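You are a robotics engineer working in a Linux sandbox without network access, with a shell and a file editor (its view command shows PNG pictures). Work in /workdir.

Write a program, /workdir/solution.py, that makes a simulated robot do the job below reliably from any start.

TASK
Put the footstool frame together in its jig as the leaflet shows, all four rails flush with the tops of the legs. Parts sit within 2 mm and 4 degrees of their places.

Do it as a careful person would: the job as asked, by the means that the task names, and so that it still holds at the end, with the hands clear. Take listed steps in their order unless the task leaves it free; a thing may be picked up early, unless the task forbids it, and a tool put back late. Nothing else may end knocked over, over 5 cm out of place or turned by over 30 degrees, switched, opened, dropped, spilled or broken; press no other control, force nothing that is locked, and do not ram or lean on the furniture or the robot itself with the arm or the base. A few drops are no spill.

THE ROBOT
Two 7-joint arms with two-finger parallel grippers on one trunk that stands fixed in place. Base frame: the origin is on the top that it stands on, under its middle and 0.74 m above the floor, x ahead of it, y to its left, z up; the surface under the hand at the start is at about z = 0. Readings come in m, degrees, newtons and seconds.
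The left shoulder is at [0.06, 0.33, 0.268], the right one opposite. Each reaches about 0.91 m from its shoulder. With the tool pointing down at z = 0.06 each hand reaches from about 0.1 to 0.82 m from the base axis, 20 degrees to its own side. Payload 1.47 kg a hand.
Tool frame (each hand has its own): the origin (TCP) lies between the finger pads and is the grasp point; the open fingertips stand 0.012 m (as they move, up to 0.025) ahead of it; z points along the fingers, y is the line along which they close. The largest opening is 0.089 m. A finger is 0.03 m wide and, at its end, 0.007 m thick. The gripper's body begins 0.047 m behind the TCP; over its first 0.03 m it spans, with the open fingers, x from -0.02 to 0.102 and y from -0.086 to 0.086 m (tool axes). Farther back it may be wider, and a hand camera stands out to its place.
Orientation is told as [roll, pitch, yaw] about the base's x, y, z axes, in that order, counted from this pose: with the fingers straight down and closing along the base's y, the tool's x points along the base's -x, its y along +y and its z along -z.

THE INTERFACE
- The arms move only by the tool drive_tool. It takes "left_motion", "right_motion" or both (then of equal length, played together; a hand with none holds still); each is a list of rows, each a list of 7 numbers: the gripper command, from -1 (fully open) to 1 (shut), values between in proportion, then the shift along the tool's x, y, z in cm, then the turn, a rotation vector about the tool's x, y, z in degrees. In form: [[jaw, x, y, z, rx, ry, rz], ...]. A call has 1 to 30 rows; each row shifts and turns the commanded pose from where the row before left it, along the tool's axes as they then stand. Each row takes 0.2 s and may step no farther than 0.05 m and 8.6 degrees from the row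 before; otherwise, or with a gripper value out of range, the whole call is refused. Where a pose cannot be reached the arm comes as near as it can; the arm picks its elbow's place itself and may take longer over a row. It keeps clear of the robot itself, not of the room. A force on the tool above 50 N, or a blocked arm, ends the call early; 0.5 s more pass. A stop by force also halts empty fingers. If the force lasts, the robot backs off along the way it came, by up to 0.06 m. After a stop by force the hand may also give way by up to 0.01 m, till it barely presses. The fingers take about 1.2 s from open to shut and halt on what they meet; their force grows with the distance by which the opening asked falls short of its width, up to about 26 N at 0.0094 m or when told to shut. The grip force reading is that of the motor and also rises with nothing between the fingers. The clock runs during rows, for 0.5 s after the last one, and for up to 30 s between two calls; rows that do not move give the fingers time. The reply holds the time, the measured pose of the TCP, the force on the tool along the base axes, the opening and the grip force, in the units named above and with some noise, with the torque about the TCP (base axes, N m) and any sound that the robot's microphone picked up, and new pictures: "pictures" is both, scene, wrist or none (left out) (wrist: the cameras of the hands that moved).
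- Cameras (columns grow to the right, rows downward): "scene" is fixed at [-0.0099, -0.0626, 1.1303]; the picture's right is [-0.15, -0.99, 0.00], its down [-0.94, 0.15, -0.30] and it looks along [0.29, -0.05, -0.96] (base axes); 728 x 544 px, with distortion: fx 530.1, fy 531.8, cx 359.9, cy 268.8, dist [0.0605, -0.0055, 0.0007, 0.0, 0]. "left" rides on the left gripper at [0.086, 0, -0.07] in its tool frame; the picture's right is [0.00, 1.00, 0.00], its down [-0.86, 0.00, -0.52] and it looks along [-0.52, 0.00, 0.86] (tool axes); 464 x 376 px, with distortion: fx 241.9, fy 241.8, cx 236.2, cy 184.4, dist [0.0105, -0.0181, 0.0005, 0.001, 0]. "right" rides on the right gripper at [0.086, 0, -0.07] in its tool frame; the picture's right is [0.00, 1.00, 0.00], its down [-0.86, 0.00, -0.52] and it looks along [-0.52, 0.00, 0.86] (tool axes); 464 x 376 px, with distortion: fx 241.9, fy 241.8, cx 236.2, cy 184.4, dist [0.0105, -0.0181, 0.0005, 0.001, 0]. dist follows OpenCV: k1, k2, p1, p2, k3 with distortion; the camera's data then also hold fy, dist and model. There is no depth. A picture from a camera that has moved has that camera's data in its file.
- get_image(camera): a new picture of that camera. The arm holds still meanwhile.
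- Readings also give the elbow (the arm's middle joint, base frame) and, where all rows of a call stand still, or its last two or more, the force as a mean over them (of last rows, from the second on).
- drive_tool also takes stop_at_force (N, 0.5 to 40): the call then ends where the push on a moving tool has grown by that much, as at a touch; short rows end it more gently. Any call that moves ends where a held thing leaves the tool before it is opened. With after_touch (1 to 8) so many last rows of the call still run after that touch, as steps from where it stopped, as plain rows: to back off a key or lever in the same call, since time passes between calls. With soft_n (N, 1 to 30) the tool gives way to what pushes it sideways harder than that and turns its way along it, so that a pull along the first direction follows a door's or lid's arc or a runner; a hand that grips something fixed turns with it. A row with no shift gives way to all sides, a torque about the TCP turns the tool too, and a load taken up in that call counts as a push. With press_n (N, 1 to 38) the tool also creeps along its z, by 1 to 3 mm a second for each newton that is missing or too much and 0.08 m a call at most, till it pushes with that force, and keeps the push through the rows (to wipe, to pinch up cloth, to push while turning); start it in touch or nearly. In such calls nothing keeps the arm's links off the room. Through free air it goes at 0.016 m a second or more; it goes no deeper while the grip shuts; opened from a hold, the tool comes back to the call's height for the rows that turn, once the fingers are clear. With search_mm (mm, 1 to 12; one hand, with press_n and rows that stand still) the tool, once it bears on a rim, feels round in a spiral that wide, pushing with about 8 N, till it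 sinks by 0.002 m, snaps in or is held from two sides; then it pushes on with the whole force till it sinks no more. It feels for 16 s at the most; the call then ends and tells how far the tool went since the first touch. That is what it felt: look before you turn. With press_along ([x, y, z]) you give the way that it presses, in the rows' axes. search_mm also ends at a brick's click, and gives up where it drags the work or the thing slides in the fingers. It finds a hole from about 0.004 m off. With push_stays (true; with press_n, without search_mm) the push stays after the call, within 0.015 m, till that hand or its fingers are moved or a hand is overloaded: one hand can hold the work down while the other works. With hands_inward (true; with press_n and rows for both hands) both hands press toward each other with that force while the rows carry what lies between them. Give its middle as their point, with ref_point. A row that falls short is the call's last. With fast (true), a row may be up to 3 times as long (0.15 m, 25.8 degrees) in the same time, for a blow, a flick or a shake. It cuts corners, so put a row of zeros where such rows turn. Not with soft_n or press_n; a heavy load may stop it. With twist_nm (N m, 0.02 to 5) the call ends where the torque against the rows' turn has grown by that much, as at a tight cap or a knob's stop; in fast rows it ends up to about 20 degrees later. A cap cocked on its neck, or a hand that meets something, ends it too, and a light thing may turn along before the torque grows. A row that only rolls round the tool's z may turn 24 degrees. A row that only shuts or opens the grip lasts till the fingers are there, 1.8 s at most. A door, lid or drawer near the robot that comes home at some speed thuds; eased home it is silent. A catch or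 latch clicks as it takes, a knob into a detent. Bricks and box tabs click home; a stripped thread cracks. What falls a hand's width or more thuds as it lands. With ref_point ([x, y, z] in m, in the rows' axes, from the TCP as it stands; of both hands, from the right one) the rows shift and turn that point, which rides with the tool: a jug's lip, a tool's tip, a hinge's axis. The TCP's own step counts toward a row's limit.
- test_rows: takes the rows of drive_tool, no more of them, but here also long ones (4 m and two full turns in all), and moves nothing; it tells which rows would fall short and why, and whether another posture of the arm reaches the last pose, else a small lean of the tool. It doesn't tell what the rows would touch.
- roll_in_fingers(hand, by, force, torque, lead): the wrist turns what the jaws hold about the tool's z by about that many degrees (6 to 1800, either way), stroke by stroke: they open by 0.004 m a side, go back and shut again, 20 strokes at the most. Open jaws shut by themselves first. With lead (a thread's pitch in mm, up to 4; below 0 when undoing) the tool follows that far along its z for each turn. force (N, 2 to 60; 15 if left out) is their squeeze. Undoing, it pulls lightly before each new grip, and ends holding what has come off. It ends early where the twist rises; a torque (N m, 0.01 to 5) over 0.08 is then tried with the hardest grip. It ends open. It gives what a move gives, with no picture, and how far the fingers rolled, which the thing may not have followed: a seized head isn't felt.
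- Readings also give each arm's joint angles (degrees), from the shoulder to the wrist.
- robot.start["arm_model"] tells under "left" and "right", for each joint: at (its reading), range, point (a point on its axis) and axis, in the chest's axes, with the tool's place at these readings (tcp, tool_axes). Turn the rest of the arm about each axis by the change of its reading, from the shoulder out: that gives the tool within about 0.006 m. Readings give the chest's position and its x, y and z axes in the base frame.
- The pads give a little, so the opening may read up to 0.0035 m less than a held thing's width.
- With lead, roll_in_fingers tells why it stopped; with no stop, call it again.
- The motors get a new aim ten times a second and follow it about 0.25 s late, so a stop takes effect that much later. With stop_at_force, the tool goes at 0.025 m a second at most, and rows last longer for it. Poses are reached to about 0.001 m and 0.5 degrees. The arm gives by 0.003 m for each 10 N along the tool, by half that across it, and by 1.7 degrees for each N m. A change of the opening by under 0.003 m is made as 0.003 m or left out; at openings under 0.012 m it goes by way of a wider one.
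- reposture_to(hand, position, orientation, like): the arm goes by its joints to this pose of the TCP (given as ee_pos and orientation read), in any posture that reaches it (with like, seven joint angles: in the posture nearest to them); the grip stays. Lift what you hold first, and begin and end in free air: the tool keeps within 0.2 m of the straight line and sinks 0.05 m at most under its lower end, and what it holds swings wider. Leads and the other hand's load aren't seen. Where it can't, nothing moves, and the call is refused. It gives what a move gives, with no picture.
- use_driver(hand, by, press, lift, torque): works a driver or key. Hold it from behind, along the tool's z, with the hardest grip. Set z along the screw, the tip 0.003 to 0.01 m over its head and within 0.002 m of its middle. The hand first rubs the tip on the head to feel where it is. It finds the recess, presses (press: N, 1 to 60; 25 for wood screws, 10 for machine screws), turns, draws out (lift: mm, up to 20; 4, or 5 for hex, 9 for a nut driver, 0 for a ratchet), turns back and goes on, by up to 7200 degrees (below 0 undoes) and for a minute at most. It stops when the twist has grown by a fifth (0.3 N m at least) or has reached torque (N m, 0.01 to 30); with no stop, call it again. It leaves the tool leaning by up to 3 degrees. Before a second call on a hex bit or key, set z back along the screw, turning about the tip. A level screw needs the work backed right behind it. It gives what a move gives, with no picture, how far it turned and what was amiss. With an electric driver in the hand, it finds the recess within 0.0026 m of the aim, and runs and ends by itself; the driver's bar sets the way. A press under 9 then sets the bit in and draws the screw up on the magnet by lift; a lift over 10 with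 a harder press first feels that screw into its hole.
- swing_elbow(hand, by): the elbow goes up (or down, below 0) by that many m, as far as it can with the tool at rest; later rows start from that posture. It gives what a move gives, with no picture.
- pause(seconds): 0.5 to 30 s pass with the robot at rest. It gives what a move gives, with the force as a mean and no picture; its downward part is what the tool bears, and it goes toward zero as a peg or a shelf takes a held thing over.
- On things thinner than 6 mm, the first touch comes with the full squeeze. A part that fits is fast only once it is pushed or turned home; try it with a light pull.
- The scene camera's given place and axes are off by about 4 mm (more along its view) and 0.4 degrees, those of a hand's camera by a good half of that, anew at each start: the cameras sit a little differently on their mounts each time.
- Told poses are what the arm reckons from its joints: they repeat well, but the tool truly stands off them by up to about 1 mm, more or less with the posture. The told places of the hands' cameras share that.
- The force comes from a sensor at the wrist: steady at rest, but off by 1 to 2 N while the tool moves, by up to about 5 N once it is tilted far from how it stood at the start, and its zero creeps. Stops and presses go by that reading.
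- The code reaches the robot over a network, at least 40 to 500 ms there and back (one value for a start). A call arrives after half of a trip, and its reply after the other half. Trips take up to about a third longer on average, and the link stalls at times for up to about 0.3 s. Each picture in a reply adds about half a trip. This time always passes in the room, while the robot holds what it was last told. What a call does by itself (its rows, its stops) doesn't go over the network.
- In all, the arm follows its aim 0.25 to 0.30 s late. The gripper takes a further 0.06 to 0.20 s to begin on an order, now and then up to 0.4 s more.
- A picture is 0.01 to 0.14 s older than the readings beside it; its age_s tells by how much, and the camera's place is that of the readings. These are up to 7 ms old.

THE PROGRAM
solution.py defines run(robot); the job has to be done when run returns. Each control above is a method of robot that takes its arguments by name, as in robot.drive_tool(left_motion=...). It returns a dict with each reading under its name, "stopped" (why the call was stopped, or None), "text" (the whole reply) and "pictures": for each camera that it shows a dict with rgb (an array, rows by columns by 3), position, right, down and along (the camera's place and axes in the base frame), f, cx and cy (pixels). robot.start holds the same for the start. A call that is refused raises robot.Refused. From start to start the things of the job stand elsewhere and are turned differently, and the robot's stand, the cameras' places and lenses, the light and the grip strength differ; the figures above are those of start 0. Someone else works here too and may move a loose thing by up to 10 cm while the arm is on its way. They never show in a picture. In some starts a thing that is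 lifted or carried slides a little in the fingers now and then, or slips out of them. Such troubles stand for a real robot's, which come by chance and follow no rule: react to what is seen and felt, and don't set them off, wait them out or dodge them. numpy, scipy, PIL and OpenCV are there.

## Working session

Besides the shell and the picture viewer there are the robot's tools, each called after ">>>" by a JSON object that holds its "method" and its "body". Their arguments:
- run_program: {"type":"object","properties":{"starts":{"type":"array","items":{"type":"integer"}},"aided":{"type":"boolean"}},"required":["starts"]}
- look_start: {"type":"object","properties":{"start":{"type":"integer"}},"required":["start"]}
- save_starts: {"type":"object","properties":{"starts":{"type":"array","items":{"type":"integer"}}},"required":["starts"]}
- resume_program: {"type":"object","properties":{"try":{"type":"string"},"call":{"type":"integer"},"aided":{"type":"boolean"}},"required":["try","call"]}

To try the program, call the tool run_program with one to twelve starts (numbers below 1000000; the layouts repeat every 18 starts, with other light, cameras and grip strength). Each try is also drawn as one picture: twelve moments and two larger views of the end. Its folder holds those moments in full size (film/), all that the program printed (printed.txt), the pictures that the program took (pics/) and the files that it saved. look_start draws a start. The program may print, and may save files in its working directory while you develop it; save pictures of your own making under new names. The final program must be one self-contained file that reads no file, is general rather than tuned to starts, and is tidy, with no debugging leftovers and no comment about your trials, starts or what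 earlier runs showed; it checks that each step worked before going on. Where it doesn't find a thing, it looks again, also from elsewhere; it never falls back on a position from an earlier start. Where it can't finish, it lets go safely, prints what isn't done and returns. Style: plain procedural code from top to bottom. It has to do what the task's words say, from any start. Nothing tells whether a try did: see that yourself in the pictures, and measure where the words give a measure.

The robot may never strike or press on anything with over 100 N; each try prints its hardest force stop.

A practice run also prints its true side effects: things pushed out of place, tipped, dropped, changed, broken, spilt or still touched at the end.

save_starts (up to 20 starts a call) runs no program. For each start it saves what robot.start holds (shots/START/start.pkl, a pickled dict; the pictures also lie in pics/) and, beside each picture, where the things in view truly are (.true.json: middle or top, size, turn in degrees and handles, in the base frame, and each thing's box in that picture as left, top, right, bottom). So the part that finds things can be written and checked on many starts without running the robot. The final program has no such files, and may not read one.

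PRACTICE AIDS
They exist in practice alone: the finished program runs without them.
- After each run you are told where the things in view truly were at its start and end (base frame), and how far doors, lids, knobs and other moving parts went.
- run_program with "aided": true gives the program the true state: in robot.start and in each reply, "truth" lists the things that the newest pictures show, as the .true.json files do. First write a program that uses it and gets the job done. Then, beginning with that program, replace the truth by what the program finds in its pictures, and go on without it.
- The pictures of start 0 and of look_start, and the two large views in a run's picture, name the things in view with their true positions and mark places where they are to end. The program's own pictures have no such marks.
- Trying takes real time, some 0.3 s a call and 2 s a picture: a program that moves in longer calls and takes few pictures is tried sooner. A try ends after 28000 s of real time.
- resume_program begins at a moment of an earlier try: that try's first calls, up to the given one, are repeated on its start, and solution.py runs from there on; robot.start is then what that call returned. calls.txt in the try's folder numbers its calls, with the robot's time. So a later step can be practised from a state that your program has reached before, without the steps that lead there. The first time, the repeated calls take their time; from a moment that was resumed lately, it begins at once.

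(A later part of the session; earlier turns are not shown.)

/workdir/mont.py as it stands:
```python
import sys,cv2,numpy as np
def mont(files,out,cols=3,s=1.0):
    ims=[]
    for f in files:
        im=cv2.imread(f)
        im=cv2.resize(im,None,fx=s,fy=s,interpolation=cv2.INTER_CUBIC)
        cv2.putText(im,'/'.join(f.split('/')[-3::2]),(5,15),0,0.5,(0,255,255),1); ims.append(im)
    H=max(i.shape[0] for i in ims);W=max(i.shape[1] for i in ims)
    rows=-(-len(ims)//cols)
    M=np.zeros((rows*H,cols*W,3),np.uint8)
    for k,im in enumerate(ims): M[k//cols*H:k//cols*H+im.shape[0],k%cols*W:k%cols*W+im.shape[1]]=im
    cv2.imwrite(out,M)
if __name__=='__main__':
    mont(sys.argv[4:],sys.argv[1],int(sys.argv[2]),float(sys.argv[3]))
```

>>> {"method": "run_program", "body": {"starts": [0]}}

```text
start 0: the program ran to its end; ended at 80 s after 79 calls; force stops 0; side effects: none; picture: runs/004_start0/film.png
truly, at the start (base frame, m): slotted leg middle [0.321, 0.193, 0.075], turned 25.0 degrees; slotted leg middle [0.153, 0.176, 0.075], turned -66.0 degrees; slotted leg middle [0.362, 0.371, 0.075], turned 124.0 degrees; slotted leg middle [0.237, 0.368, 0.075], turned -40.0 degrees; long oak rail middle [0.287, -0.263, 0.018], turned -2.0 degrees; short walnut rail middle [0.395, -0.315, 0.018], turned 171.0 degrees; long oak rail middle [0.36, -0.545, 0.018], turned 179.0 degrees; short walnut rail middle [0.249, -0.406, 0.018], turned -167.0 degrees; footstool leaflet middle [0.62, -0.015, 0.133], turned -86.0 degrees
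truly, at the end (base frame, m): slotted leg middle [0.321, 0.193, 0.075], turned 25.0 degrees; slotted leg middle [0.153, 0.176, 0.075], turned -66.0 degrees; slotted leg middle [0.362, 0.371, 0.075], turned 124.0 degrees; slotted leg middle [0.237, 0.368, 0.075], turned -40.0 degrees; long oak rail middle [0.287, -0.263, 0.018], turned -2.0 degrees; short walnut rail middle [0.395, -0.315, 0.018], turned 171.0 degrees; long oak rail middle [0.36, -0.545, 0.018], turned 179.0 degrees; short walnut rail middle [0.249, -0.406, 0.018], turned -167.0 degrees; footstool leaflet middle [0.62, -0.015, 0.133], turned -86.0 degrees
 90.2] [49.2, -1.7, 1.6, 128.3, 0.1, 53.2, -39.1] [-0.1, -0.4, -0.3]
[0, 0, 0, 0, 0, 0.2] 55.4 [0.3397, -0.012, 0.1741] [-0.2, 0.2, 90.2] [49.2, -1.7, 1.6, 128.3, 0.1, 53.2, -39.1] [-0.1, -0.5, -0.2]
[0, 0, 0, 0, 0, 0.2] 56.2 [0.34, -0.012, 0.1741] [0.3, 0.1, 89.7] [49.1, -1.5, 1.5, 127.9, 0.5, 53.6, -40.0] [-0.1, -0.2, -0.5]
[0, 0, 0, 0, 0, 0.2] 57.1 [0.3399, -0.012, 0.1741] [0.3, 0.1, 89.7] [49.1, -1.5, 1.5, 127.9, 0.5, 53.6, -40.0] [-0.1, 0.0, -0.4]
[0, 0, 0, 0, 0, -0.2] 57.9 [0.3399, -0.012, 0.1741] [0.3, 0.1, 89.7] [49.1, -1.5, 1.5, 127.9, 0.5, 53.6, -40.0] [-0.1, -0.2, -0.3]
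[0, 0, 0, 0, 0, -0.2] 58.8 [0.3398, -0.012, 0.1741] [0.3, 0.1, 89.7] [49.1, -1.5, 1.5, 127.9, 0.5, 53.6, -40.0] [0.1, 0.1, -0.4]
[0, 0, 0, 0, 0, -0.2] 59.6 [0.3399, -0.0121, 0.174] [0.3, 0.1, 90.2] [49.1, -1.5, 1.5, 127.9, 0.5, 53.6, -39.5] [0.0, -0.1, -0.5]
[0, 0, 0.5, 0, 0, 0] 60.5 [0.34, -0.0127, 0.1694] [0.3, 0.1, 90.2] [49.0, -1.0, 1.5, 128.2, 0.5, 52.9, -39.5] [-0.1, 0.0, 0.0]
[0, 0, 0.5, 0, 0, 0] 61.3 [0.3405, -0.0128, 0.1644] [0.3, 0.1, 90.2] [49.0, -0.5, 1.6, 128.6, 0.4, 52.0, -39.5] [0.1, -0.2, -0.3]
[0, 0, 0.5, 0, 0, 0] 62.2 [0.3403, -0.0117, 0.1591] [0.4, 0.1, 90.2] [48.9, -0.2, 1.6, 129.1, 0.4, 51.2, -39.6] [-0.1, -0.3, -0.3]
[0, 0, 0.5, 0, 0, 0] 63.0 [0.3406, -0.0126, 0.1544] [0.3, 0.1, 90.2] [48.9, 0.4, 1.6, 129.3, 0.4, 50.4, -39.5] [0.2, -0.1, 0.0]
[0, 0, -0.5, 0, 0, 0] 63.9 [0.3402, -0.0123, 0.1596] [0.3, 0.1, 90.2] [48.9, -0.2, 1.7, 129.0, 0.4, 51.2, -39.5] [-0.2, -0.4, -0.3]
[0, 0, -0.5, 0, 0, 0] 64.7 [0.3404, -0.0128, 0.1645] [0.3, 0.2, 90.2] [48.8, -0.6, 1.7, 128.6, 0.4, 52.0, -39.5] [0.0, -0.3, -0.4]
[0, 0, -0.5, 0, 0, 0] 65.5 [0.34, -0.0121, 0.1696] [0.3, 0.1, 90.2] [48.8, -1.1, 1.7, 128.3, 0.5, 52.9, -39.5] [0.0, -0.2, -0.3]
[0, 0, -0.5, 0, 0, 0] 66.4 [0.34, -0.012, 0.1738] [0.3, 0.1, 90.2] [48.8, -1.5, 1.8, 127.9, 0.5, 53.7, -39.5] [0.1, -0.2, -0.3]
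left to [ 0.34  -0.012  0.275] at [0.3401, -0.0118, 0.2754] [0.0, 0.1, 90.2] [48.1, -6.9, 2.4, 116.7, 0.3, 70.1, -39.4] None t 67.8
rep left [0.36 0.05 0.3 ] [0, 0, 90] [ 4.290e+01 -1.330e+01  1.000e-01  1.191e+02  0.000e+00  7.420e+01
 -4.700e+01] -> [0.3598, 0.0504, 0.3001] [0.0, 0.2, 90.2] [44.6, -13.5, -1.5, 119.2, -0.2, 74.1, -46.5] None dt 1.1
-1 0.0888 0.1 69.8
rep right [ 0.36 -0.17  0.33] [0, -45, 90] [ -0.5 -34.9  -0.2 141.4  46.   78.9  77.8] -> [0.3604, -0.1704, 0.3301] [0.1, -45.0, 90.2] [-0.7, -34.7, -0.1, 141.1, 45.9, 79.2, 77.6] None dt 4.8
0 0.0444 0.0 76.5
0.6 0.0176 0.0 78.0
1 0.0 21.0 79.8
```

```bash
cd /workdir; ls runs/004_start0; grep -v "^\(left\|right\|chest\)_" runs/004_start0/printed.txt | cut -c1-200 | head -62;  python3 mont.py tmp/a.png 4 1.0 $(ls runs/004_start0/pics/*.png | grep -v /000_)
```

```text
calls.txt
film
film.png
log.pkl
pics
printed.txt
solution.py
rep right [ 0.35 -0.45  0.3 ] [0, 0, -90] [ -22.5  -32.5    0.   134.7    0.    77.8 -112.5] -> [0.3499, -0.4502, 0.2999] [-0.1, 0.1, -90.1] [-24.1, -32.4, 1.2, 134.6, 0.7, 77.9, -113.1] None dt 2.7
t: 2.7
chest position: [-0.0001, 0.0001, 0.268]
chest axes: [[1.0, 0.0, 0.0], [0.0, 1.0, 0.0], [0.0, 0.0, 1.0]]
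rep left [ 0.306 -0.012  0.228] [0, 0, 0] [  54.3   -9.    -0.   126.7   -0.    62.2 -125.7] -> [0.3058, -0.0122, 0.2278] [0.0, 0.0, 0.0] [50.8, -9.0, 3.3, 126.8, 0.6, 62.2, -126.2] None dt 1.5
rep left [ 0.412 -0.012  0.187] [0, 31, 0] [ 3.560e+01  2.640e+01 -1.000e-01  8.880e+01  1.750e+01  9.090e+01
 -1.483e+02] -> [0.4116, -0.0122, 0.1866] [-0.1, 31.1, -0.1] [33.9, 26.4, 2.0, 88.8, 16.8, 90.7, -147.9] None dt 1.8
rep left [ 0.34  -0.046  0.228] [0, 0, 90] [ 5.32e+01  0.00e+00  1.00e-01  1.17e+02 -0.00e+00  6.30e+01 -3.67e+01] -> [0.3398, -0.0458, 0.2286] [-0.1, 0.0, 90.2] [52.9, -0.2, 0.5, 117.1, -0.1, 63.0, -
rep left [0.34  0.06  0.187] [0, 31, 90] [ 34.5 -22.5  -0.2 152.9  42.3  39.  -86.7] -> [0.3402, 0.0601, 0.187] [0.2, 31.1, 90.2] [34.8, -22.6, -0.6, 152.9, 42.3, 39.2, -86.7] None dt 2.0
rep left [ 0.374 -0.012  0.228] [0, 0, 180] [ 4.740e+01 -8.000e-01  1.000e-01  1.179e+02  0.000e+00  6.290e+01
  4.750e+01] -> [0.3739, -0.0122, 0.2275] [0.2, 0.0, -180.0] [40.7, -0.9, 6.6, 118.1, 0.2, 62.7, 47.3] None dt 3.6
rep left [ 0.268 -0.012  0.187] [0, 31, 180] [ 70.9 -16.    0.2 145.8 -41.4  47.4  99. ] -> [0.2679, -0.0121, 0.1872] [0.0, 31.2, -180.0] [67.7, -16.1, 3.4, 145.9, -40.6, 46.9, 98.6] None dt 2.0
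rep left [0.362 0.014 0.228] [0, 0, -130] [ 46.3  -5.9  -0.  123.6  -0.   62.4  96.3] -> [0.3616, 0.0142, 0.2273] [0.0, -0.2, -130.0] [46.4, -6.0, -0.2, 123.7, 0.2, 62.3, 96.2] None dt 1.8
rep left [ 0.294 -0.067  0.187] [0, 31, -130] [ 71.8  12.7   0.2 109.6 -26.7  76.9 132.6] -> [0.2942, -0.0667, 0.1866] [0.0, 30.9, -129.8] [69.6, 12.7, 2.5, 109.6, -27.0, 77.0, 133.1] None dt 1.7
rep left [ 0.34  -0.012  0.2  ] [0, 0, 90] [ 5.060e+01 -3.400e+00  1.000e-01  1.256e+02  0.000e+00  5.780e+01
 -3.930e+01] -> [0.3397, -0.012, 0.2001] [0.2, 0.2, 90.2] [49.6, -3.5, 1.0, 125.6, 0.4, 57.8, -39.4] None dt 4.4
left to [0.42  0.138 0.105] at [0.4206, 0.1383, 0.1057] [-0.2, -0.2, 89.7] [38.0, -0.5, -9.9, 139.8, -0.6, 40.6, -61.7] None t 26.8
left to [ 0.42  -0.082  0.105] at [0.4209, -0.0825, 0.1049] [0.1, -0.2, 90.2] [48.4, 23.1, 0.4, 107.8, -0.3, 49.4, -40.8] None t 29.2
left to [ 0.26  -0.082  0.105] at [0.2598, -0.0809, 0.105] [-0.2, 0.0, 89.8] [57.1, 7.8, 7.0, 129.7, -1.6, 42.5, -24.9] None t 31.1
left to [ 0.34  -0.012  0.175] at [0.3401, -0.0119, 0.1743] [0.3, 0.2, 90.2] [49.1, -1.6, 1.4, 128.0, 0.5, 53.6, -39.6] None t 33.0
servo test
pause 34.1 [0.34, -0.0121, 0.1742] [0.3, 0.1, 90.2] [49.1, -1.5, 1.4, 127.9, 0.5, 53.7, -39.5] [0.0, -0.2, 0.0]
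pause 35.2 [0.34, -0.0121, 0.1742] [0.3, 0.1, 90.2] [49.1, -1.5, 1.4, 127.9, 0.5, 53.7, -39.5] [-0.1, -0.3, -0.2]
zero 36.0 [0.34, -0.0121, 0.1742] [0.3, 0.1, 90.2] [49.1, -1.5, 1.4, 127.9, 0.5, 53.7, -39.5] [-0.1, -0.3, -0.2]
zero 36.8 [0.34, -0.0121, 0.1742] [0.3, 0.1, 90.2] [49.1, -1.5, 1.4, 127.9, 0.5, 53.7, -39.5] [-0.2, -0.2, 0.0]
zero 37.7 [0.34, -0.0121, 0.1742] [0.3, 0.1, 90.2] [49.1, -1.5, 1.4, 127.9, 0.5, 53.7, -39.5] [-0.1, -0.2, -0.3]
[0.02, 0, 0, 0, 0, 0] 38.5 [0.34, -0.0121, 0.1742] [0.3, 0.1, 90.2] [49.1, -1.5, 1.4, 127.9, 0.5, 53.7, -39.5] [-0.1, -0.3, -0.1]
[0.02, 0, 0, 0, 0, 0] 39.4 [0.34, -0.0121, 0.1742] [0.3, 0.1, 90.2] [49.1, -1.5, 1.4, 127.9, 0.5, 53.7, -39.5] [-0.2, -0.1, -0.1]
[0.02, 0, 0, 0, 0, 0] 40.2 [0.3395, -0.013, 0.1742] [0.3, 0.1, 90.2] [49.2, -1.4, 1.5, 127.8, 0.4, 53.7, -39.4] [-0.1, 0.0, -0.1]
[0.02, 0, 0, 0, 0, 0] 41.1 [0.3396, -0.013, 0.1742] [0.3, 0.1, 90.2] [49.2, -1.4, 1.5, 127.8, 0.5, 53.7, -39.4] [-0.1, -0.1, 0.0]
[-0.02, 0, 0, 0, 0, 0] 41.9 [0.3396, -0.013, 0.1742] [0.3, 0.1, 90.2] [49.2, -1.4, 1.5, 127.8, 0.5, 53.7, -39.4] [-0.2, -0.3, -0.1]
[-0.02, 0, 0, 0, 0, 0] 42.7 [0.3396, -0.013, 0.1742] [0.3, 0.1, 90.2] [49.2, -1.4, 1.5, 127.8, 0.4, 53.7, -39.4] [-0.2, -0.2, -0.1]
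[-0.02, 0, 0, 0, 0, 0] 43.6 [0.3396, -0.013, 0.1742] [0.3, 0.1, 90.2] [49.2, -1.4, 1.5, 127.8, 0.4, 53.7, -39.4] [-0.3, -0.2, -0.1]
[-0.02, 0, 0, 0, 0, 0] 44.4 [0.34, -0.0119, 0.1742] [0.3, 0.1, 90.2] [49.1, -1.5, 1.4, 127.9, 0.5, 53.7, -39.5] [-0.3, 0.0, -0.2]
[0, 0.05, 0, 0, 0, 0] 45.3 [0.3399, -0.012, 0.1742] [0.3, 0.1, 90.2] [49.1, -1.5, 1.5, 127.9, 0.5, 53.7, -39.5] [-0.3, 0.1, -0.2]
[0, 0.05, 0, 0, 0, 0] 46.1 [0.3399, -0.012, 0.1742] [0.3, 0.1, 90.2] [49.1, -1.5, 1.5, 127.9, 0.5, 53.7, -39.5] [-0.3, -0.1, 0.0]
[0, 0.05, 0, 0, 0, 0] 47.0 [0.3389, -0.0121, 0.174] [0.3, 0.1, 90.2] [49.1, -1.6, 1.5, 128.1, 0.5, 53.6, -39.4] [-0.2, -0.1, -0.1]
[0, -0.05, 0, 0, 0, 0] 47.8 [0.339, -0.012, 0.174] [0.3, 0.1, 90.2] [49.1, -1.6, 1.5, 128.1, 0.5, 53.6, -39.4] [-0.2, 0.0, -0.3]
[0, -0.05, 0, 0, 0, 0] 48.7 [0.34, -0.0119, 0.1741] [0.3, 0.1, 90.2] [49.1, -1.5, 1.5, 127.9, 0.5, 53.7, -39.5] [0.2, -0.1, -0.2]
[0, -0.05, 0, 0, 0, 0] 49.5 [0.3399, -0.012, 0.1741] [0.3, 0.1, 90.2] [49.1, -1.5, 1.5, 127.9, 0.5, 53.7, -39.5] [0.0, -0.1, -0.1]
[0, 0, 0, 0.2, 0, 0] 50.4 [0.3396, -0.0121, 0.1741] [-0.2, 0.2, 90.2] [49.2, -1.7, 1.6, 128.3, 0.0, 53.2, -39.1] [-0.1, -0.3, -0.1]
[0, 0, 0, 0.2, 0, 0] 51.2 [0.3398, -0.012, 0.1741] [-0.2, 0.2, 90.2] [49.2, -1.7, 1.6, 128.3, 0.1, 53.2, -39.1] [-0.2, -0.1, -0.1]
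[0, 0, 0, 0.2, 0, 0] 52.0 [0.3398, -0.012, 0.1741] [-0.2, 0.2, 90.2] [49.2, -1.7, 1.6, 128.3, 0.1, 53.2, -39.1] [0.0, -0.3, -0.2]
[0, 0, 0, -0.2, 0, 0] 52.9 [0.3398, -0.012, 0.1741] [-0.2, 0.2, 90.2] [49.2, -1.7, 1.6, 128.3, 0.1, 53.2, -39.1] [-0.1, -0.2, -0.1]
[0, 0, 0, -0.2, 0, 0] 53.7 [0.3397, -0.012, 0.1741] [-0.2, 0.2, 90.2] [49.2, -1.7, 1.6, 128.3, 0.1, 53.2, -39.1] [0.0, -0.2, -0.1]
[0, 0, 0, -0.2, 0, 0] 54.6 [0.3397, -0.012, 0.1741] [-0.2, 0.2, 90.2] [49.2, -1.7, 1.6, 128.3, 0.1, 53.2, -39.1] [-0.1, -0.4, -0.3]
[0, 0, 0, 0, 0, 0.2] 55.4 [0.3397, -0.012, 0.1741] [-0.2, 0.2, 90.2] [49.2, -1.7, 1.6, 128.3, 0.1, 53.2, -39.1] [-0.1, -0.5, -0.2]
[0, 0, 0, 0, 0, 0.2] 56.2 [0.34, -0.012, 0.1741] [0.3, 0.1, 89.7] [49.1, -1.5, 1.5, 127.9, 0.5, 53.6, -40.0] [-0.1, -0.2, -0.5]
[0, 0, 0, 0, 0, 0.2] 57.1 [0.3399, -0.012, 0.1741] [0.3, 0.1, 89.7] [49.1, -1.5, 1.5, 127.9, 0.5, 53.6, -40.0] [-0.1, 0.0, -0.4]
[0, 0, 0, 0, 0, -0.2] 57.9 [0.3399, -0.012, 0.1741] [0.3, 0.1, 89.7] [49.1, -1.5, 1.5, 127.9, 0.5, 53.6, -40.0] [-0.1, -0.2, -0.3]
[0, 0, 0, 0, 0, -0.2] 58.8 [0.3398, -0.012, 0.1741] [0.3, 0.1, 89.7] [49.1, -1.5, 1.5, 127.9, 0.5, 53.6, -40.0] [0.1, 0.1, -0.4]
[0, 0, 0, 0, 0, -0.2] 59.6 [0.3399, -0.0121, 0.174] [0.3, 0.1, 90.2] [49.1, -1.5, 1.5, 127.9, 0.5, 53.6, -39.5] [0.0, -0.1, -0.5]
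[0, 0, 0.5, 0, 0, 0] 60.5 [0.34, -0.0127, 0.1694] [0.3, 0.1, 90.2] [49.0, -1.0, 1.5, 128.2, 0.5, 52.9, -39.5] [-0.1, 0.0, 0.0]
[0, 0, 0.5, 0, 0, 0] 61.3 [0.3405, -0.0128, 0.1644] [0.3, 0.1, 90.2] [49.0, -0.5, 1.6, 128.6, 0.4, 52.0, -39.5] [0.1, -0.2, -0.3]
[0, 0, 0.5, 0, 0, 0] 62.2 [0.3403, -0.0117, 0.1591] [0.4, 0.1, 90.2] [48.9, -0.2, 1.6, 129.1, 0.4, 51.2, -39.6] [-0.1, -0.3, -0.3]
[0, 0, 0.5, 0, 0, 0] 63.0 [0.3406, -0.0126, 0.1544] [0.3, 0.1, 90.2] [48.9, 0.4, 1.6, 129.3, 0.4, 50.4, -39.5] [0.2, -0.1, 0.0]
[0, 0, -0.5, 0, 0, 0] 63.9 [0.3402, -0.0123, 0.1596] [0.3, 0.1, 90.2] [48.9, -0.2, 1.7, 129.0, 0.4, 51.2, -39.5] [-0.2, -0.4, -0.3]
[0, 0, -0.5, 0, 0, 0] 64.7 [0.3404, -0.0128, 0.1645] [0.3, 0.2, 90.2] [48.8, -0.6, 1.7, 128.6, 0.4, 52.0, -39.5] [0.0, -0.3, -0.4]
[0, 0, -0.5, 0, 0, 0] 65.5 [0.34, -0.0121, 0.1696] [0.3, 0.1, 90.2] [48.8, -1.1, 1.7, 128.3, 0.5, 52.9, -39.5] [0.0, -0.2, -0.3]
[0, 0, -0.5, 0, 0, 0] 66.4 [0.34, -0.012, 0.1738] [0.3, 0.1, 90.2] [48.8, -1.5, 1.8, 127.9, 0.5, 53.7, -39.5] [0.1, -0.2, -0.3]
left to [ 0.34  -0.012  0.275] at [0.3401, -0.0118, 0.2754] [0.0, 0.1, 90.2] [48.1, -6.9, 2.4, 116.7, 0.3, 70.1, -39.4] None t 67.8
rep left [0.36 0.05 0.3 ] [0, 0, 90] [ 4.290e+01 -1.330e+01  1.000e-01  1.191e+02  0.000e+00  7.420e+01
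```

View /workdir/tmp/a.png

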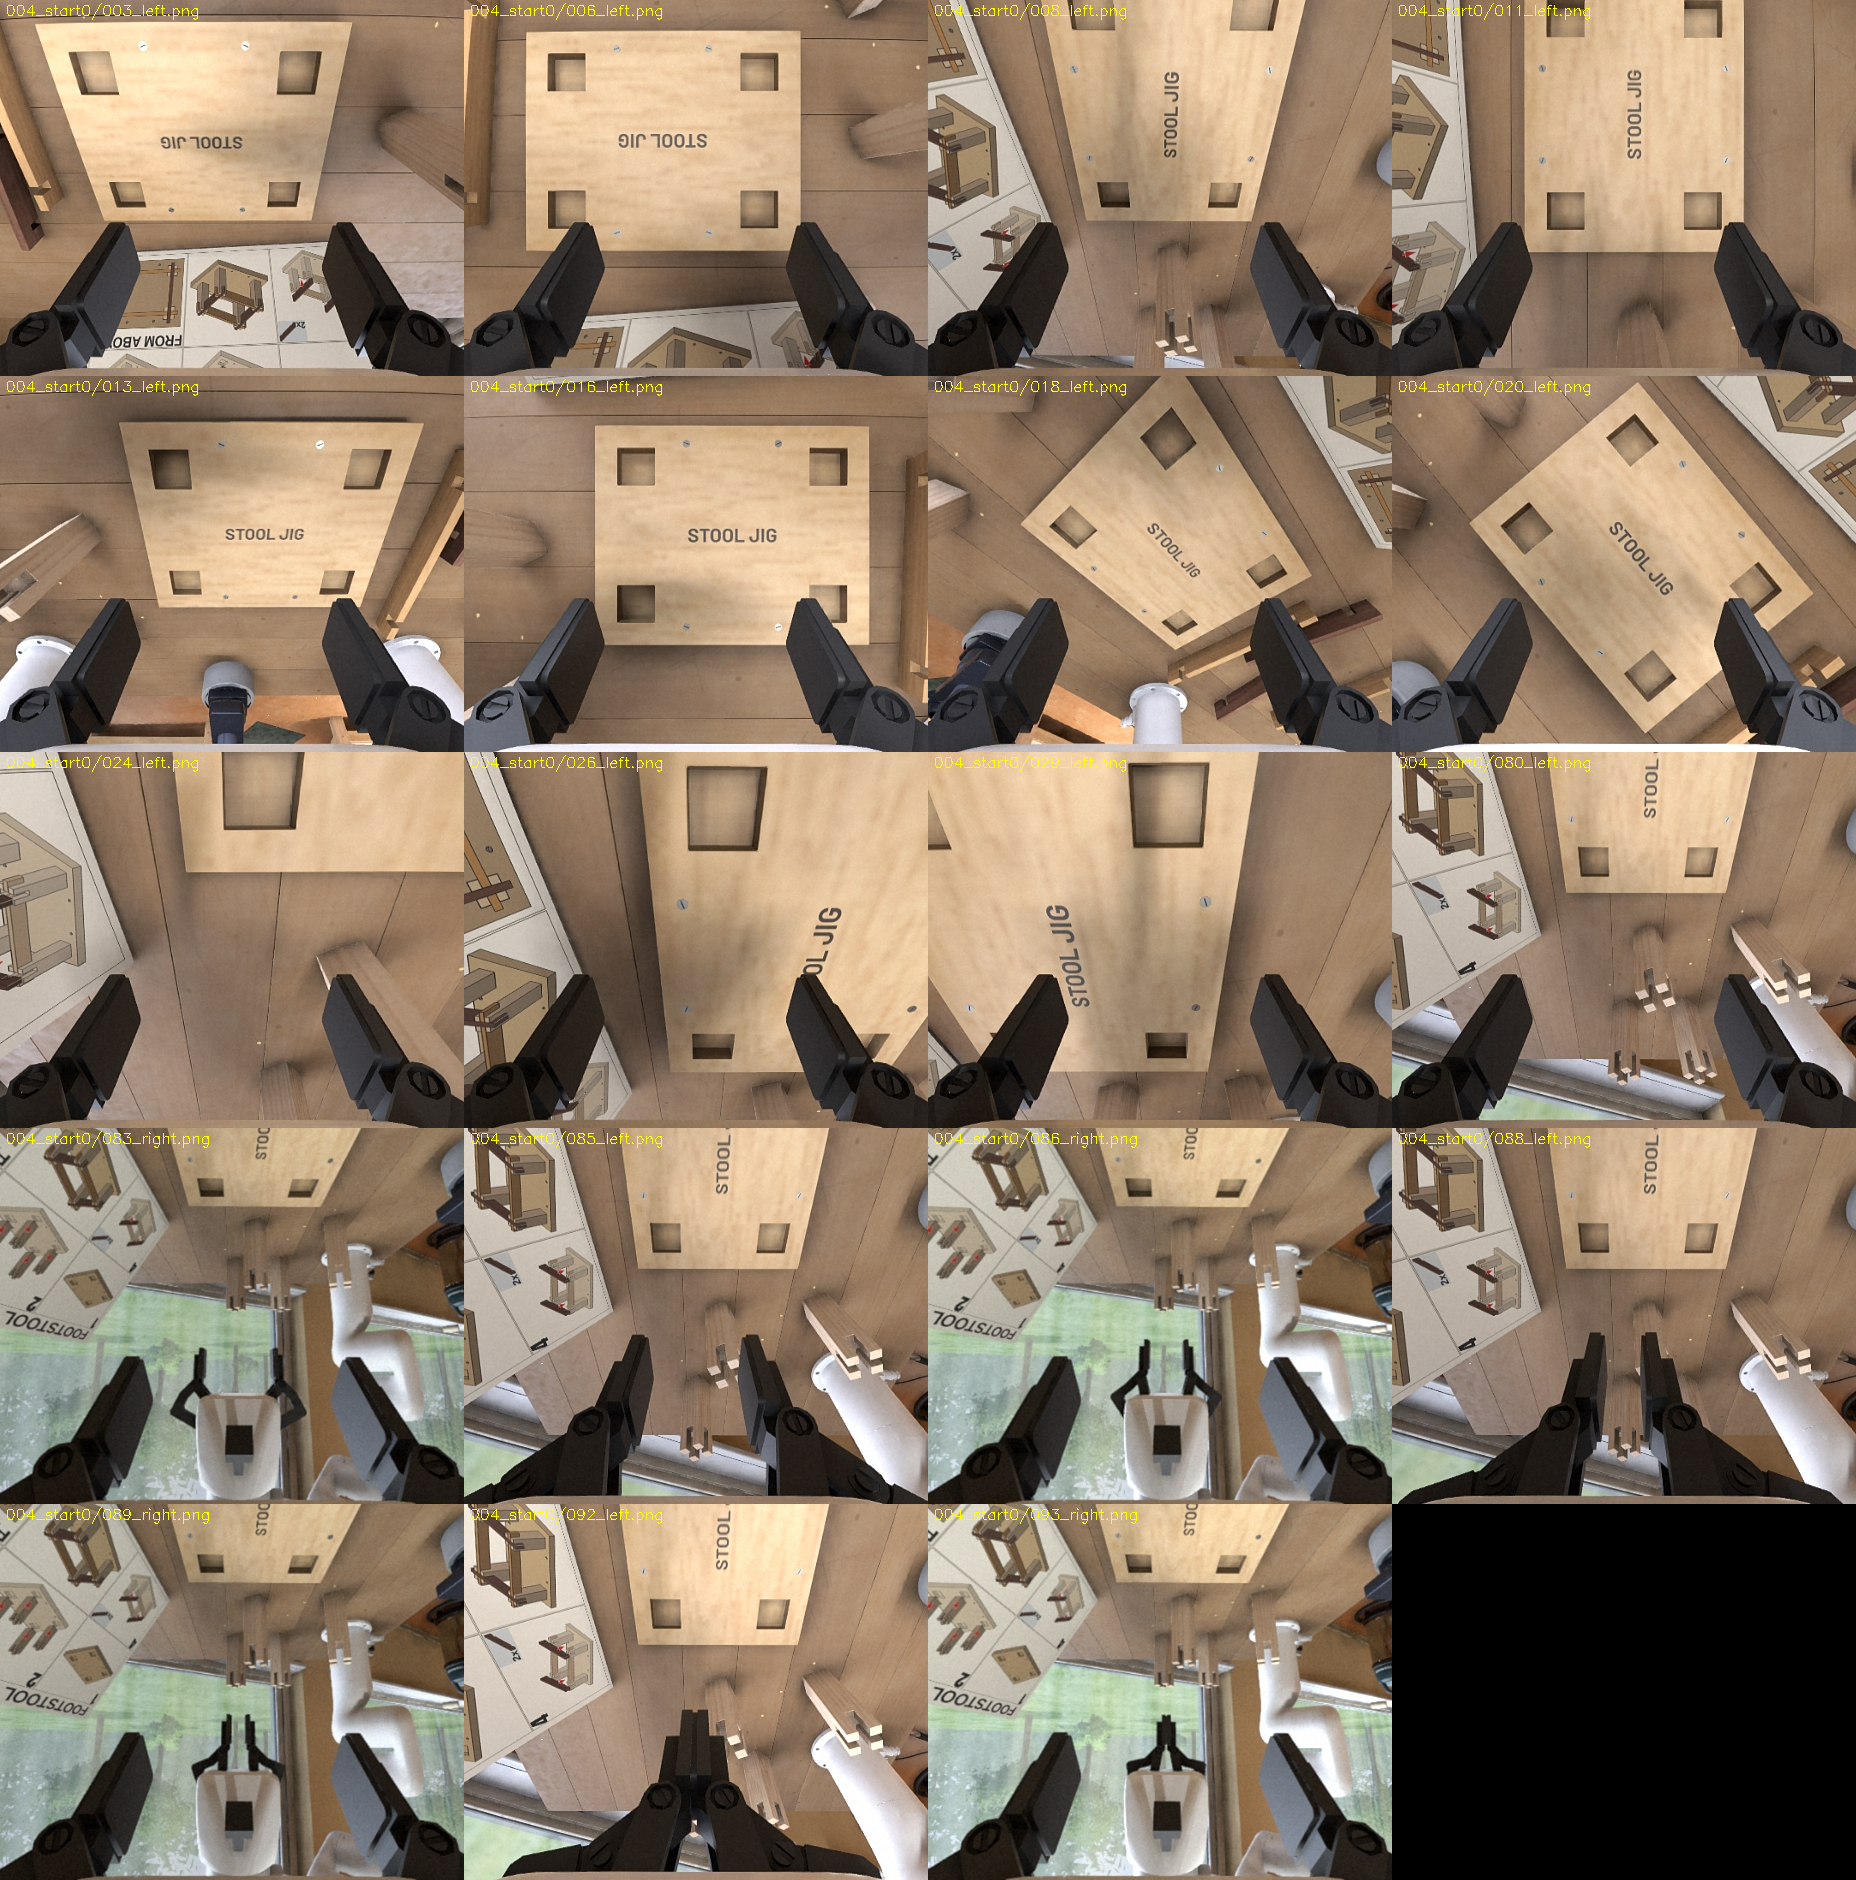

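```bash
cd /workdir; cat > study.py <<'EOF'
import numpy as np,cv2,pickle,json,glob
from scipy.spatial.transform import Rotation as Rot
from scipy.optimize import least_squares
np.set_printoptions(precision=3,suppress=True,linewidth=160)
def solid(cuts,occ):
    occ=np.pad(np.array(occ,int),1);E=[]
    for a in range(3):
        b,c=(a+1)%3,(a+2)%3;o=occ.transpose(a,b,c)
        for i in range(len(cuts[a])-1):
            for j in range(len(cuts[b])):
                for k in range(len(cuts[c])):
                    if o[i+1,j:j+2,k:k+2].sum() in (1,3):
                        p=np.zeros(3);p[b]=cuts[b][j];p[c]=cuts[c][k];q=p.copy();p[a]=cuts[a][i];q[a]=cuts[a][i+1];E.append((p,q))
    B=[([cuts[a][i[a]-1] for a in range(3)],[cuts[a][i[a]] for a in range(3)]) for i in np.argwhere(occ)]
    return np.array(E),np.array(B)
def jig(d):
    W,L,cx,cy,pw,top,fl=d
    o=np.ones((5,5,2));o[1::2,1::2,1]=0
    return solid([[-W/2,-cx-pw/2,-cx+pw/2,cx-pw/2,cx+pw/2,W/2],[-L/2,-cy-pw/2,-cy+pw/2,cy-pw/2,cy+pw/2,L/2],[0,fl,top]],o)
def leg(d):
    w,s,h,dep=d
    o=np.ones((3,3,2));o[1,:,1]=0;o[:,1,1]=0
    return solid([[-w/2,-s/2,s/2,w/2]]*2+[[0,h-dep,h]],o)
def rail(d,up=1):
    L,t,h,c,n,dep=d
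    o=np.ones((5,1,2));o[1::2,0,up]=0
    return solid([[-L/2,-c-n/2,-c+n/2,c-n/2,c+n/2,L/2],[-t/2,t/2],[0,h-dep if up else dep,h]],o)
def proj(pic,X,off):
    R=np.array([pic['right'],pic['down'],pic['along']]).T;R=Rot.from_matrix(R).as_matrix()
    c=np.array(pic['position'])+R@off[:3];R=R@Rot.from_rotvec(off[3:6]).as_matrix()
    Y=(X-c)@R;x=Y[:,0]/Y[:,2];y=Y[:,1]/Y[:,2];r=x*x+y*y;k=pic['dist'];g=1+k[0]*r+k[1]*r*r
    s=1+(off[6] if len(off)>6 else 0)
    return np.c_[s*pic['f']*(x*g+2*k[2]*x*y+k[3]*(r+2*x*x))+pic['cx'],s*pic['fy']*(y*g+k[2]*(r+2*y*y)+2*k[3]*x*y)+pic['cy']],c,r
def place(X,p): return X@Rot.from_euler('z',p[2]).as_matrix().T+[p[0],p[1],0]
def study(model,d0,dsig,poses,views,rng=(5,3,2,1.5),out=None,vsig=0.0004,fsig=1e-5):
    nd=len(d0);npo=len(poses);nv=len(views)
    x0=np.r_[d0,np.ravel(poses),np.zeros(7),np.zeros(6*nv)]
    sig=np.r_[dsig,np.full(3*npo,0.1),[0.003]*3,[0.004]*3,fsig,np.tile([vsig]*3+[0.0008]*3,nv)]
    x=x0.copy();o=nd+3*npo
    def pts(x,v,k,ei,t,E): 
        off=x[o:o+7].copy();off[:6]+=x[o+7+6*v:o+13+6*v]
        return proj(views[v],place(E[ei,0]*(1-t[:,None])+E[ei,1]*t[:,None],x[nd+3*k:nd+3*k+3]),off)
    for R in rng:
        E,B=model(x[:nd]);obs=[]
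        ln=np.linalg.norm(E[:,1]-E[:,0],axis=1);n=np.maximum(2,(ln/0.003).astype(int))
        ei0=np.repeat(np.arange(len(E)),n);t0=np.concatenate([(np.arange(m)+1)/(m+1) for m in n])
        for v,pic in enumerate(views):
          im=cv2.GaussianBlur(pic['rgb'].astype(np.float32),(0,0),0.6)
          for k in range(npo):
            u,c,r=pts(x,v,k,ei0,t0,E);u2=pts(x,v,k,ei0,t0+0.01,E)[0]
            X=E[ei0,0]*(1-t0[:,None])+E[ei0,1]*t0[:,None];p=x[nd+3*k:nd+3*k+3]
            cl=(c-[p[0],p[1],0])@Rot.from_euler('z',p[2]).as_matrix();D=cl-X
            a=(B[None,:,0]+2e-5-X[:,None])/D[:,None];b=(B[None,:,1]-2e-5-X[:,None])/D[:,None]
            hid=((np.minimum(a,b).max(2)<np.maximum(a,b).min(2))&(np.maximum(a,b).min(2)>0)).any(1)
            ok=~hid&(r<2)&(u[:,0]>6)&(u[:,0]<457)&(u[:,1]>6)&((u[:,1]<212)|((abs(u[:,0]-232)<80)&(u[:,1]<355)))&(X[:,2]>0.001)
            if model is jig: ok&=X[:,2]>x[6]-1e-5
            if ok.sum()<5: continue
            u=u[ok];T=u2[ok]-u;T/=np.linalg.norm(T,axis=1)[:,None];N=T[:,::-1]*[1,-1]
            s=np.arange(-R-1,R+1.01,0.25);pr=0
            for w in (-1,0,1):
                g=(u[:,None]+s[None,:,None]*N[:,None]+w*T[:,None]).astype(np.float32)
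                pr=pr+cv2.remap(im,g[...,0],g[...,1],cv2.INTER_CUBIC)
            G=np.linalg.norm(pr[:,4:]-pr[:,:-4],axis=2)/3;s=s[2:-2]
            j=G[:,1:-1].argmax(1)+1;i=np.arange(len(j));good=(G[i,j]>6)&(G[i,j]>=G[i,j-1])&(G[i,j]>=G[i,j+1])
            dd=s[j]+0.125*(G[i,j-1]-G[i,j+1])/(G[i,j-1]-2*G[i,j]+G[i,j+1]-1e-9)
            obs.append((v,k,ei0[ok][good],t0[ok][good],(u+dd[:,None]*N)[good],N[good]))
        def res(x):
            E=model(x[:nd])[0]
            return np.concatenate([((pts(x,v,k,ei,t,E)[0]-u)*N).sum(1) for v,k,ei,t,u,N in obs])
        for it in range(4):
            r=res(x);J=np.array([(res(x+1e-6*e)-r)/1e-6 for e in np.eye(len(x))]).T
            w=1/(1+(r/(0.15*R))**2)**2/0.5**2
            H=J.T@(J*w[:,None])+np.diag(1/sig**2)
            x=x-np.linalg.solve(H,J.T@(w*r)+(x-x0)/sig**2)
    sd=np.sqrt(np.diag(np.linalg.inv(H)))
    print('dims',x[:nd]*1000,'+-',sd[:nd]*1000);print('poses',x[nd:o].reshape(-1,3)*[1000,1000,57.3]);print('cam',x[o:o+7]*([1000]*3+[57.3]*3+[100]),'+-',sd[o:o+7]*([1000]*3+[57.3]*3+[100]));print('views',x[o+7:].reshape(-1,6)*([1000]*3+[57.3]*3));print('med res',np.median(abs(r)),len(r))
    return x
EOF
cat > s1.py <<'EOF'
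from study import *
L=pickle.load(open('runs/004_start0/log.pkl','rb'))
V=[p for t,h,p,r in L if t in('jig','pocket')]
study(jig,[0.25,0.314,0.08,0.11,0.042,0.025,0.01],[0.01]*7,[[0.34,-0.014,0]],V,rng=(10,6,3,2,1.5))
study(jig,[0.25,0.314,0.08,0.11,0.042,0.025,0.01],[0.01]*7,[[0.34,-0.014,0]],V,rng=(10,6,3,2,1.5),fsig=0.01)
def load(f):
    p=json.load(open(f[:-3]+'json'));p['rgb']=cv2.imread(f)[...,::-1].copy();return p
V=[load(f'runs/002_start0/pics/{i:03d}_left.png') for i in (13,15,16)]
study(leg,[0.04,0.0135,0.15,0.036],[1e-6,0.002,1e-6,0.002],[[0.321,0.193,np.radians(25)]],V,rng=(6,4,3,2,1.5))
study(leg,[0.04,0.0135,0.15,0.036],[0.001,0.002,1e-6,0.002],[[0.321,0.193,np.radians(25)]],V,rng=(6,4,3,2,1.5))
V=[load(f'runs/002_start0/pics/{i:03d}_right.png') for i in (17,19,20)]
study(rail,[0.274,0.012,0.036,0.11,0.0135,0.018],[1e-6,0.001,1e-6,0.002,0.002,0.002],[[0.287,-0.263,np.radians(-2)]],V,rng=(6,4,3,2,1.5))
EOF
python3 s1.py
```

```text
dims [253.496 318.311  81.637 108.674  41.624  23.023   7.684] +- [0.482 0.646 0.175 0.212 0.189 0.584 0.66 ]
poses [[339.383 -14.478  -0.141]]
cam [ 0.64  -0.865  1.98  -0.224  0.17   0.109  0.   ] +- [0.323 0.358 0.722 0.048 0.059 0.1   0.001]
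views [[-0.243  0.05  -0.125 -0.006 -0.017 -0.011]
 [-0.401 -0.586  0.369  0.035 -0.026 -0.007]
 [ 0.256  0.166  0.094 -0.009  0.017  0.012]
 [ 0.083  0.346  0.85  -0.025  0.006  0.006]
 [-0.46   0.217  0.034 -0.027 -0.038 -0.011]
 [-0.317  0.243 -0.472 -0.01  -0.025 -0.004]
 [ 0.743 -0.173 -0.123  0.013  0.071 -0.008]
 [ 0.514 -0.21  -0.336  0.018  0.033  0.016]
 [-0.035 -0.107 -0.05   0.004 -0.001 -0.   ]
 [-0.253 -0.005  0.078  0.004 -0.01  -0.003]
 [ 0.124  0.044 -0.286 -0.006 -0.003  0.013]]
med res 0.13164260067983463 1763
dims [253.406 318.382  81.618 108.553  41.645  22.819   7.743] +- [0.493 0.648 0.178 0.225 0.194 0.603 0.71 ]
poses [[339.356 -14.354  -0.149]]
cam [ 0.494 -0.828  1.652 -0.216  0.194  0.114  0.26 ] +- [0.328 0.382 0.879 0.052 0.06  0.104 0.283]
views [[-0.227  0.11  -0.111 -0.008 -0.019 -0.011]
 [-0.389 -0.588  0.407  0.035 -0.026 -0.007]
 [ 0.279  0.094  0.026 -0.007  0.021  0.01 ]
 [ 0.103  0.365  0.77  -0.023  0.007  0.005]
 [-0.493  0.199  0.019 -0.027 -0.037 -0.013]
 [-0.326  0.271 -0.497 -0.012 -0.023 -0.005]
 [ 0.751 -0.168 -0.042  0.008  0.068 -0.001]
 [ 0.498 -0.216 -0.377  0.019  0.03   0.018]
 [-0.047 -0.164 -0.073  0.006 -0.002 -0.   ]
 [-0.29   0.02   0.163  0.004 -0.011 -0.004]
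 [ 0.149  0.062 -0.255 -0.003 -0.     0.011]]
med res 0.14954469068756432 1796
dims [ 40.     13.062 150.     35.456] +- [0.001 0.096 0.001 0.364]
poses [[321.502 192.254  23.949]]
cam [ 1.686  1.567 -0.487 -0.204  0.2    0.103  0.   ] +- [0.884 0.7   0.507 0.115 0.129 0.197 0.001]
views [[ 0.087  0.346 -0.018 -0.016  0.008  0.002]
 [ 0.026 -0.206  0.027  0.007  0.004  0.005]
 [-0.083 -0.112 -0.018  0.001 -0.004 -0.003]]
med res 0.4987791661145448 860
dims [ 39.356  12.871 150.     34.948] +- [0.391 0.158 0.001 0.494]
poses [[321.438 192.337  23.955]]
cam [ 1.721  1.833  1.485 -0.162  0.179  0.089  0.   ] +- [0.882 0.707 1.387 0.118 0.129 0.197 0.001]
views [[-0.025  0.181 -0.054 -0.006  0.002  0.001]
 [ 0.087 -0.097  0.028  0.003  0.006  0.004]
 [-0.031 -0.051  0.053 -0.003 -0.    -0.001]]
med res 0.5768265768155731 848
dims [274.     11.713  36.    105.504  13.236  18.459] +- [0.001 0.05  0.001 0.148 0.188 0.271]
poses [[ 287.846 -262.434   -2.385]]
cam [-1.884 -0.66  -0.833  0.002 -0.03  -0.066 -0.   ] +- [0.658 0.656 0.454 0.144 0.137 0.165 0.001]
views [[-0.091 -0.012  0.009  0.    -0.002 -0.003]
 [ 0.084 -0.037  0.013  0.001  0.003  0.   ]
 [-0.027  0.037 -0.037 -0.001 -0.003 -0.   ]]
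med res 0.08381242007257896 544
```

```bash
cd /workdir; cat > s1.py <<'EOF'
from study import *
L=pickle.load(open('runs/004_start0/log.pkl','rb'))
V=[p for t,h,p,r in L if t in('jig','pocket')]
study(jig,[0.24,0.30,0.075,0.105,0.042,0.025,0.01],[0.01]*7,[[0.34,-0.014,0]],V,rng=(10,8,6,4,3,2,1.5))
study(jig,[0.24,0.30,0.075,0.105,0.042,0.025,0.01],[0.01]*7,[[0.34,-0.014,0]],V,rng=(10,8,6,4,3,2,1.5),fsig=0.01)
EOF
python3 s1.py
```

```text
dims [239.657 305.624  76.209 104.835  38.504  27.492  11.648] +- [0.416 0.621 0.166 0.183 0.22  0.59  0.632]
poses [[333.856 -14.075  -0.02 ]]
cam [-0.39  -0.232 -2.324 -0.153  0.143 -0.008 -0.   ] +- [0.3   0.357 0.728 0.044 0.055 0.093 0.001]
views [[-0.481 -0.403 -0.136  0.029 -0.032 -0.016]
 [-0.248 -0.773 -0.531  0.063 -0.026  0.009]
 [ 0.178  0.558 -0.231 -0.036  0.022 -0.001]
 [ 0.079 -0.483  1.094  0.02   0.002  0.01 ]
 [-0.189  1.007  0.205 -0.07  -0.02   0.01 ]
 [-0.06  -0.515  1.086  0.026 -0.001 -0.005]
 [ 0.396 -1.511 -1.762  0.12   0.007 -0.004]
 [ 0.716  1.186  0.726 -0.088  0.056  0.011]
 [-0.099  0.097  0.036 -0.004 -0.004 -0.   ]
 [-0.142  0.4   -0.275 -0.028  0.003 -0.01 ]
 [-0.156  0.434 -0.254 -0.04  -0.003 -0.004]]
med res 0.1502148066482323 2134
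dims [240.091 304.821  75.086 104.79   40.937  27.916   9.868] +- [0.461 0.708 0.163 0.202 0.168 0.613 0.716]
poses [[334.167 -13.563  -0.01 ]]
cam [-0.66  -0.22  -2.254 -0.089  0.127 -0.034 -0.479] +- [0.35  0.405 0.819 0.052 0.066 0.11  0.238]
views [[-0.569 -0.32   0.122  0.022 -0.041 -0.008]
 [-0.141 -0.579 -0.43   0.048 -0.002 -0.01 ]
 [ 0.233  0.628 -0.086 -0.028  0.028 -0.006]
 [ 0.068 -0.416  1.251  0.019  0.002 -0.003]
 [-0.286  1.215  0.302 -0.087 -0.026  0.014]
 [-0.142 -0.485  1.408  0.017 -0.007 -0.001]
 [ 0.66  -1.453 -1.714  0.111  0.024  0.014]
 [ 0.428  1.025 -0.363 -0.073  0.032  0.005]
 [ 0.012 -0.125 -0.048  0.005  0.    -0.   ]
 [-0.309  0.24  -0.242 -0.017 -0.005 -0.01 ]
 [ 0.037  0.269 -0.239 -0.021  0.     0.004]]
med res 0.16726698612414884 2113
```

```bash
cd /workdir; cat > s1.py <<'EOF'
from study import *
L=pickle.load(open('runs/004_start0/log.pkl','rb'))
V=[p for t,h,p,r in L if t in('jig','pocket')]
study(jig,[0.24,0.30,0.075,0.105,0.041,0.025,0.01],[0.01]*7,[[0.327,-0.014,0]],V,rng=(6,4,3,2,1.5))
study(jig,[0.24,0.30,0.075,0.105,0.041,0.025,0.01],[0.01]*7,[[0.327,-0.014,0]],V,rng=(6,4,3,2,1.5),fsig=0.01)
def load(f):
    p=json.load(open(f[:-3]+'json'));p['rgb']=cv2.imread(f)[...,::-1].copy();return p
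V=[load(f'runs/002_start0/pics/{i:03d}_left.png') for i in (3,6,8,12,11,13,15,16)]
study(jig,[0.24,0.30,0.075,0.105,0.041,0.025,0.01],[1e-6]*4+[0.01]*3,[[0.327,-0.014,0]],V,rng=(6,4,3,2,1.5))
EOF
python3 s1.py; sed -i 's/            if model is jig: ok&=X\[:,2\]>x\[6\]-1e-5/            if model is jig: ok\&=X[:,2]>x[6]-1e-5/' study.py
```

```text
dims [240.07  301.549  74.472 104.977  39.879  26.75    9.381] +- [0.462 0.645 0.179 0.203 0.22  0.632 0.718]
poses [[328.526 -12.73   -0.071]]
cam [-1.362 -0.028 -1.515 -0.312  0.087  0.042 -0.   ] +- [0.323 0.391 0.789 0.049 0.058 0.109 0.001]
views [[ 0.731  0.217 -0.274 -0.031  0.049  0.026]
 [ 0.531 -0.37   0.44   0.023  0.042  0.01 ]
 [-0.229 -0.159 -0.195  0.007 -0.02   0.007]
 [-0.095 -0.344 -0.255  0.029 -0.004 -0.006]
 [-0.193  0.133 -0.32  -0.007 -0.018  0.001]
 [-0.104  0.016  0.214 -0.007 -0.009 -0.003]
 [-0.682  0.434 -0.068 -0.025 -0.038 -0.05 ]
 [ 0.576  0.463  0.622 -0.01   0.028  0.012]
 [ 0.005 -0.157 -0.079  0.006  0.     0.001]
 [-0.123 -0.205 -0.099  0.005 -0.006  0.004]
 [-0.441 -0.029 -0.013 -0.003 -0.02   0.   ]]
med res 0.11563535596934707 1625
dims [239.91  301.479  74.761 104.897  38.601  26.842  10.99 ] +- [0.499 0.678 0.215 0.217 0.2   0.619 0.679]
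poses [[328.706 -13.176  -0.036]]
cam [-0.98   0.186 -1.325 -0.296  0.079  0.008 -0.024] +- [0.328 0.383 0.931 0.048 0.058 0.114 0.295]
views [[ 0.633  0.229 -0.183 -0.035  0.047  0.02 ]
 [ 0.427 -0.354  0.428  0.022  0.037  0.007]
 [-0.352 -0.117 -0.125  0.006 -0.029  0.004]
 [-0.178 -0.334 -0.212  0.027 -0.013 -0.003]
 [-0.083  0.116 -0.312 -0.006 -0.008  0.006]
 [-0.015  0.029  0.144 -0.006 -0.002 -0.001]
 [-0.819  0.26  -0.14  -0.014 -0.047 -0.049]
 [ 0.606  0.449  0.577 -0.011  0.027  0.013]
 [ 0.    -0.195 -0.08   0.007  0.    -0.   ]
 [-0.102 -0.09  -0.077  0.002 -0.004  0.002]
 [-0.134  0.01  -0.043 -0.004 -0.006  0.002]]
med res 0.11084354856529238 1669
dims [240.    300.     75.    105.     37.624  23.503  12.799] +- [0.001 0.001 0.001 0.001 0.198 0.924 1.062]
poses [[330.1   -11.266  -0.037]]
cam [ 1.484  0.708  2.081 -0.181  0.263 -0.016 -0.   ] +- [0.982 0.874 0.792 0.104 0.08  0.071 0.001]
views [[ 0.058  0.082  0.022 -0.004  0.004 -0.01 ]
 [-0.174  0.105  0.237 -0.009 -0.009  0.016]
 [-0.139 -0.302 -0.055  0.012 -0.001 -0.02 ]
 [-0.311 -0.071  0.021  0.003 -0.01   0.007]
 [ 0.032  0.324  0.063 -0.021  0.002  0.02 ]
 [ 0.365  0.127 -0.461 -0.012  0.004 -0.019]
 [ 0.266 -0.174  0.174  0.008  0.023  0.011]
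 [-0.07  -0.079  0.036  0.015 -0.003 -0.006]]
med res 0.10149475911122788 896
```

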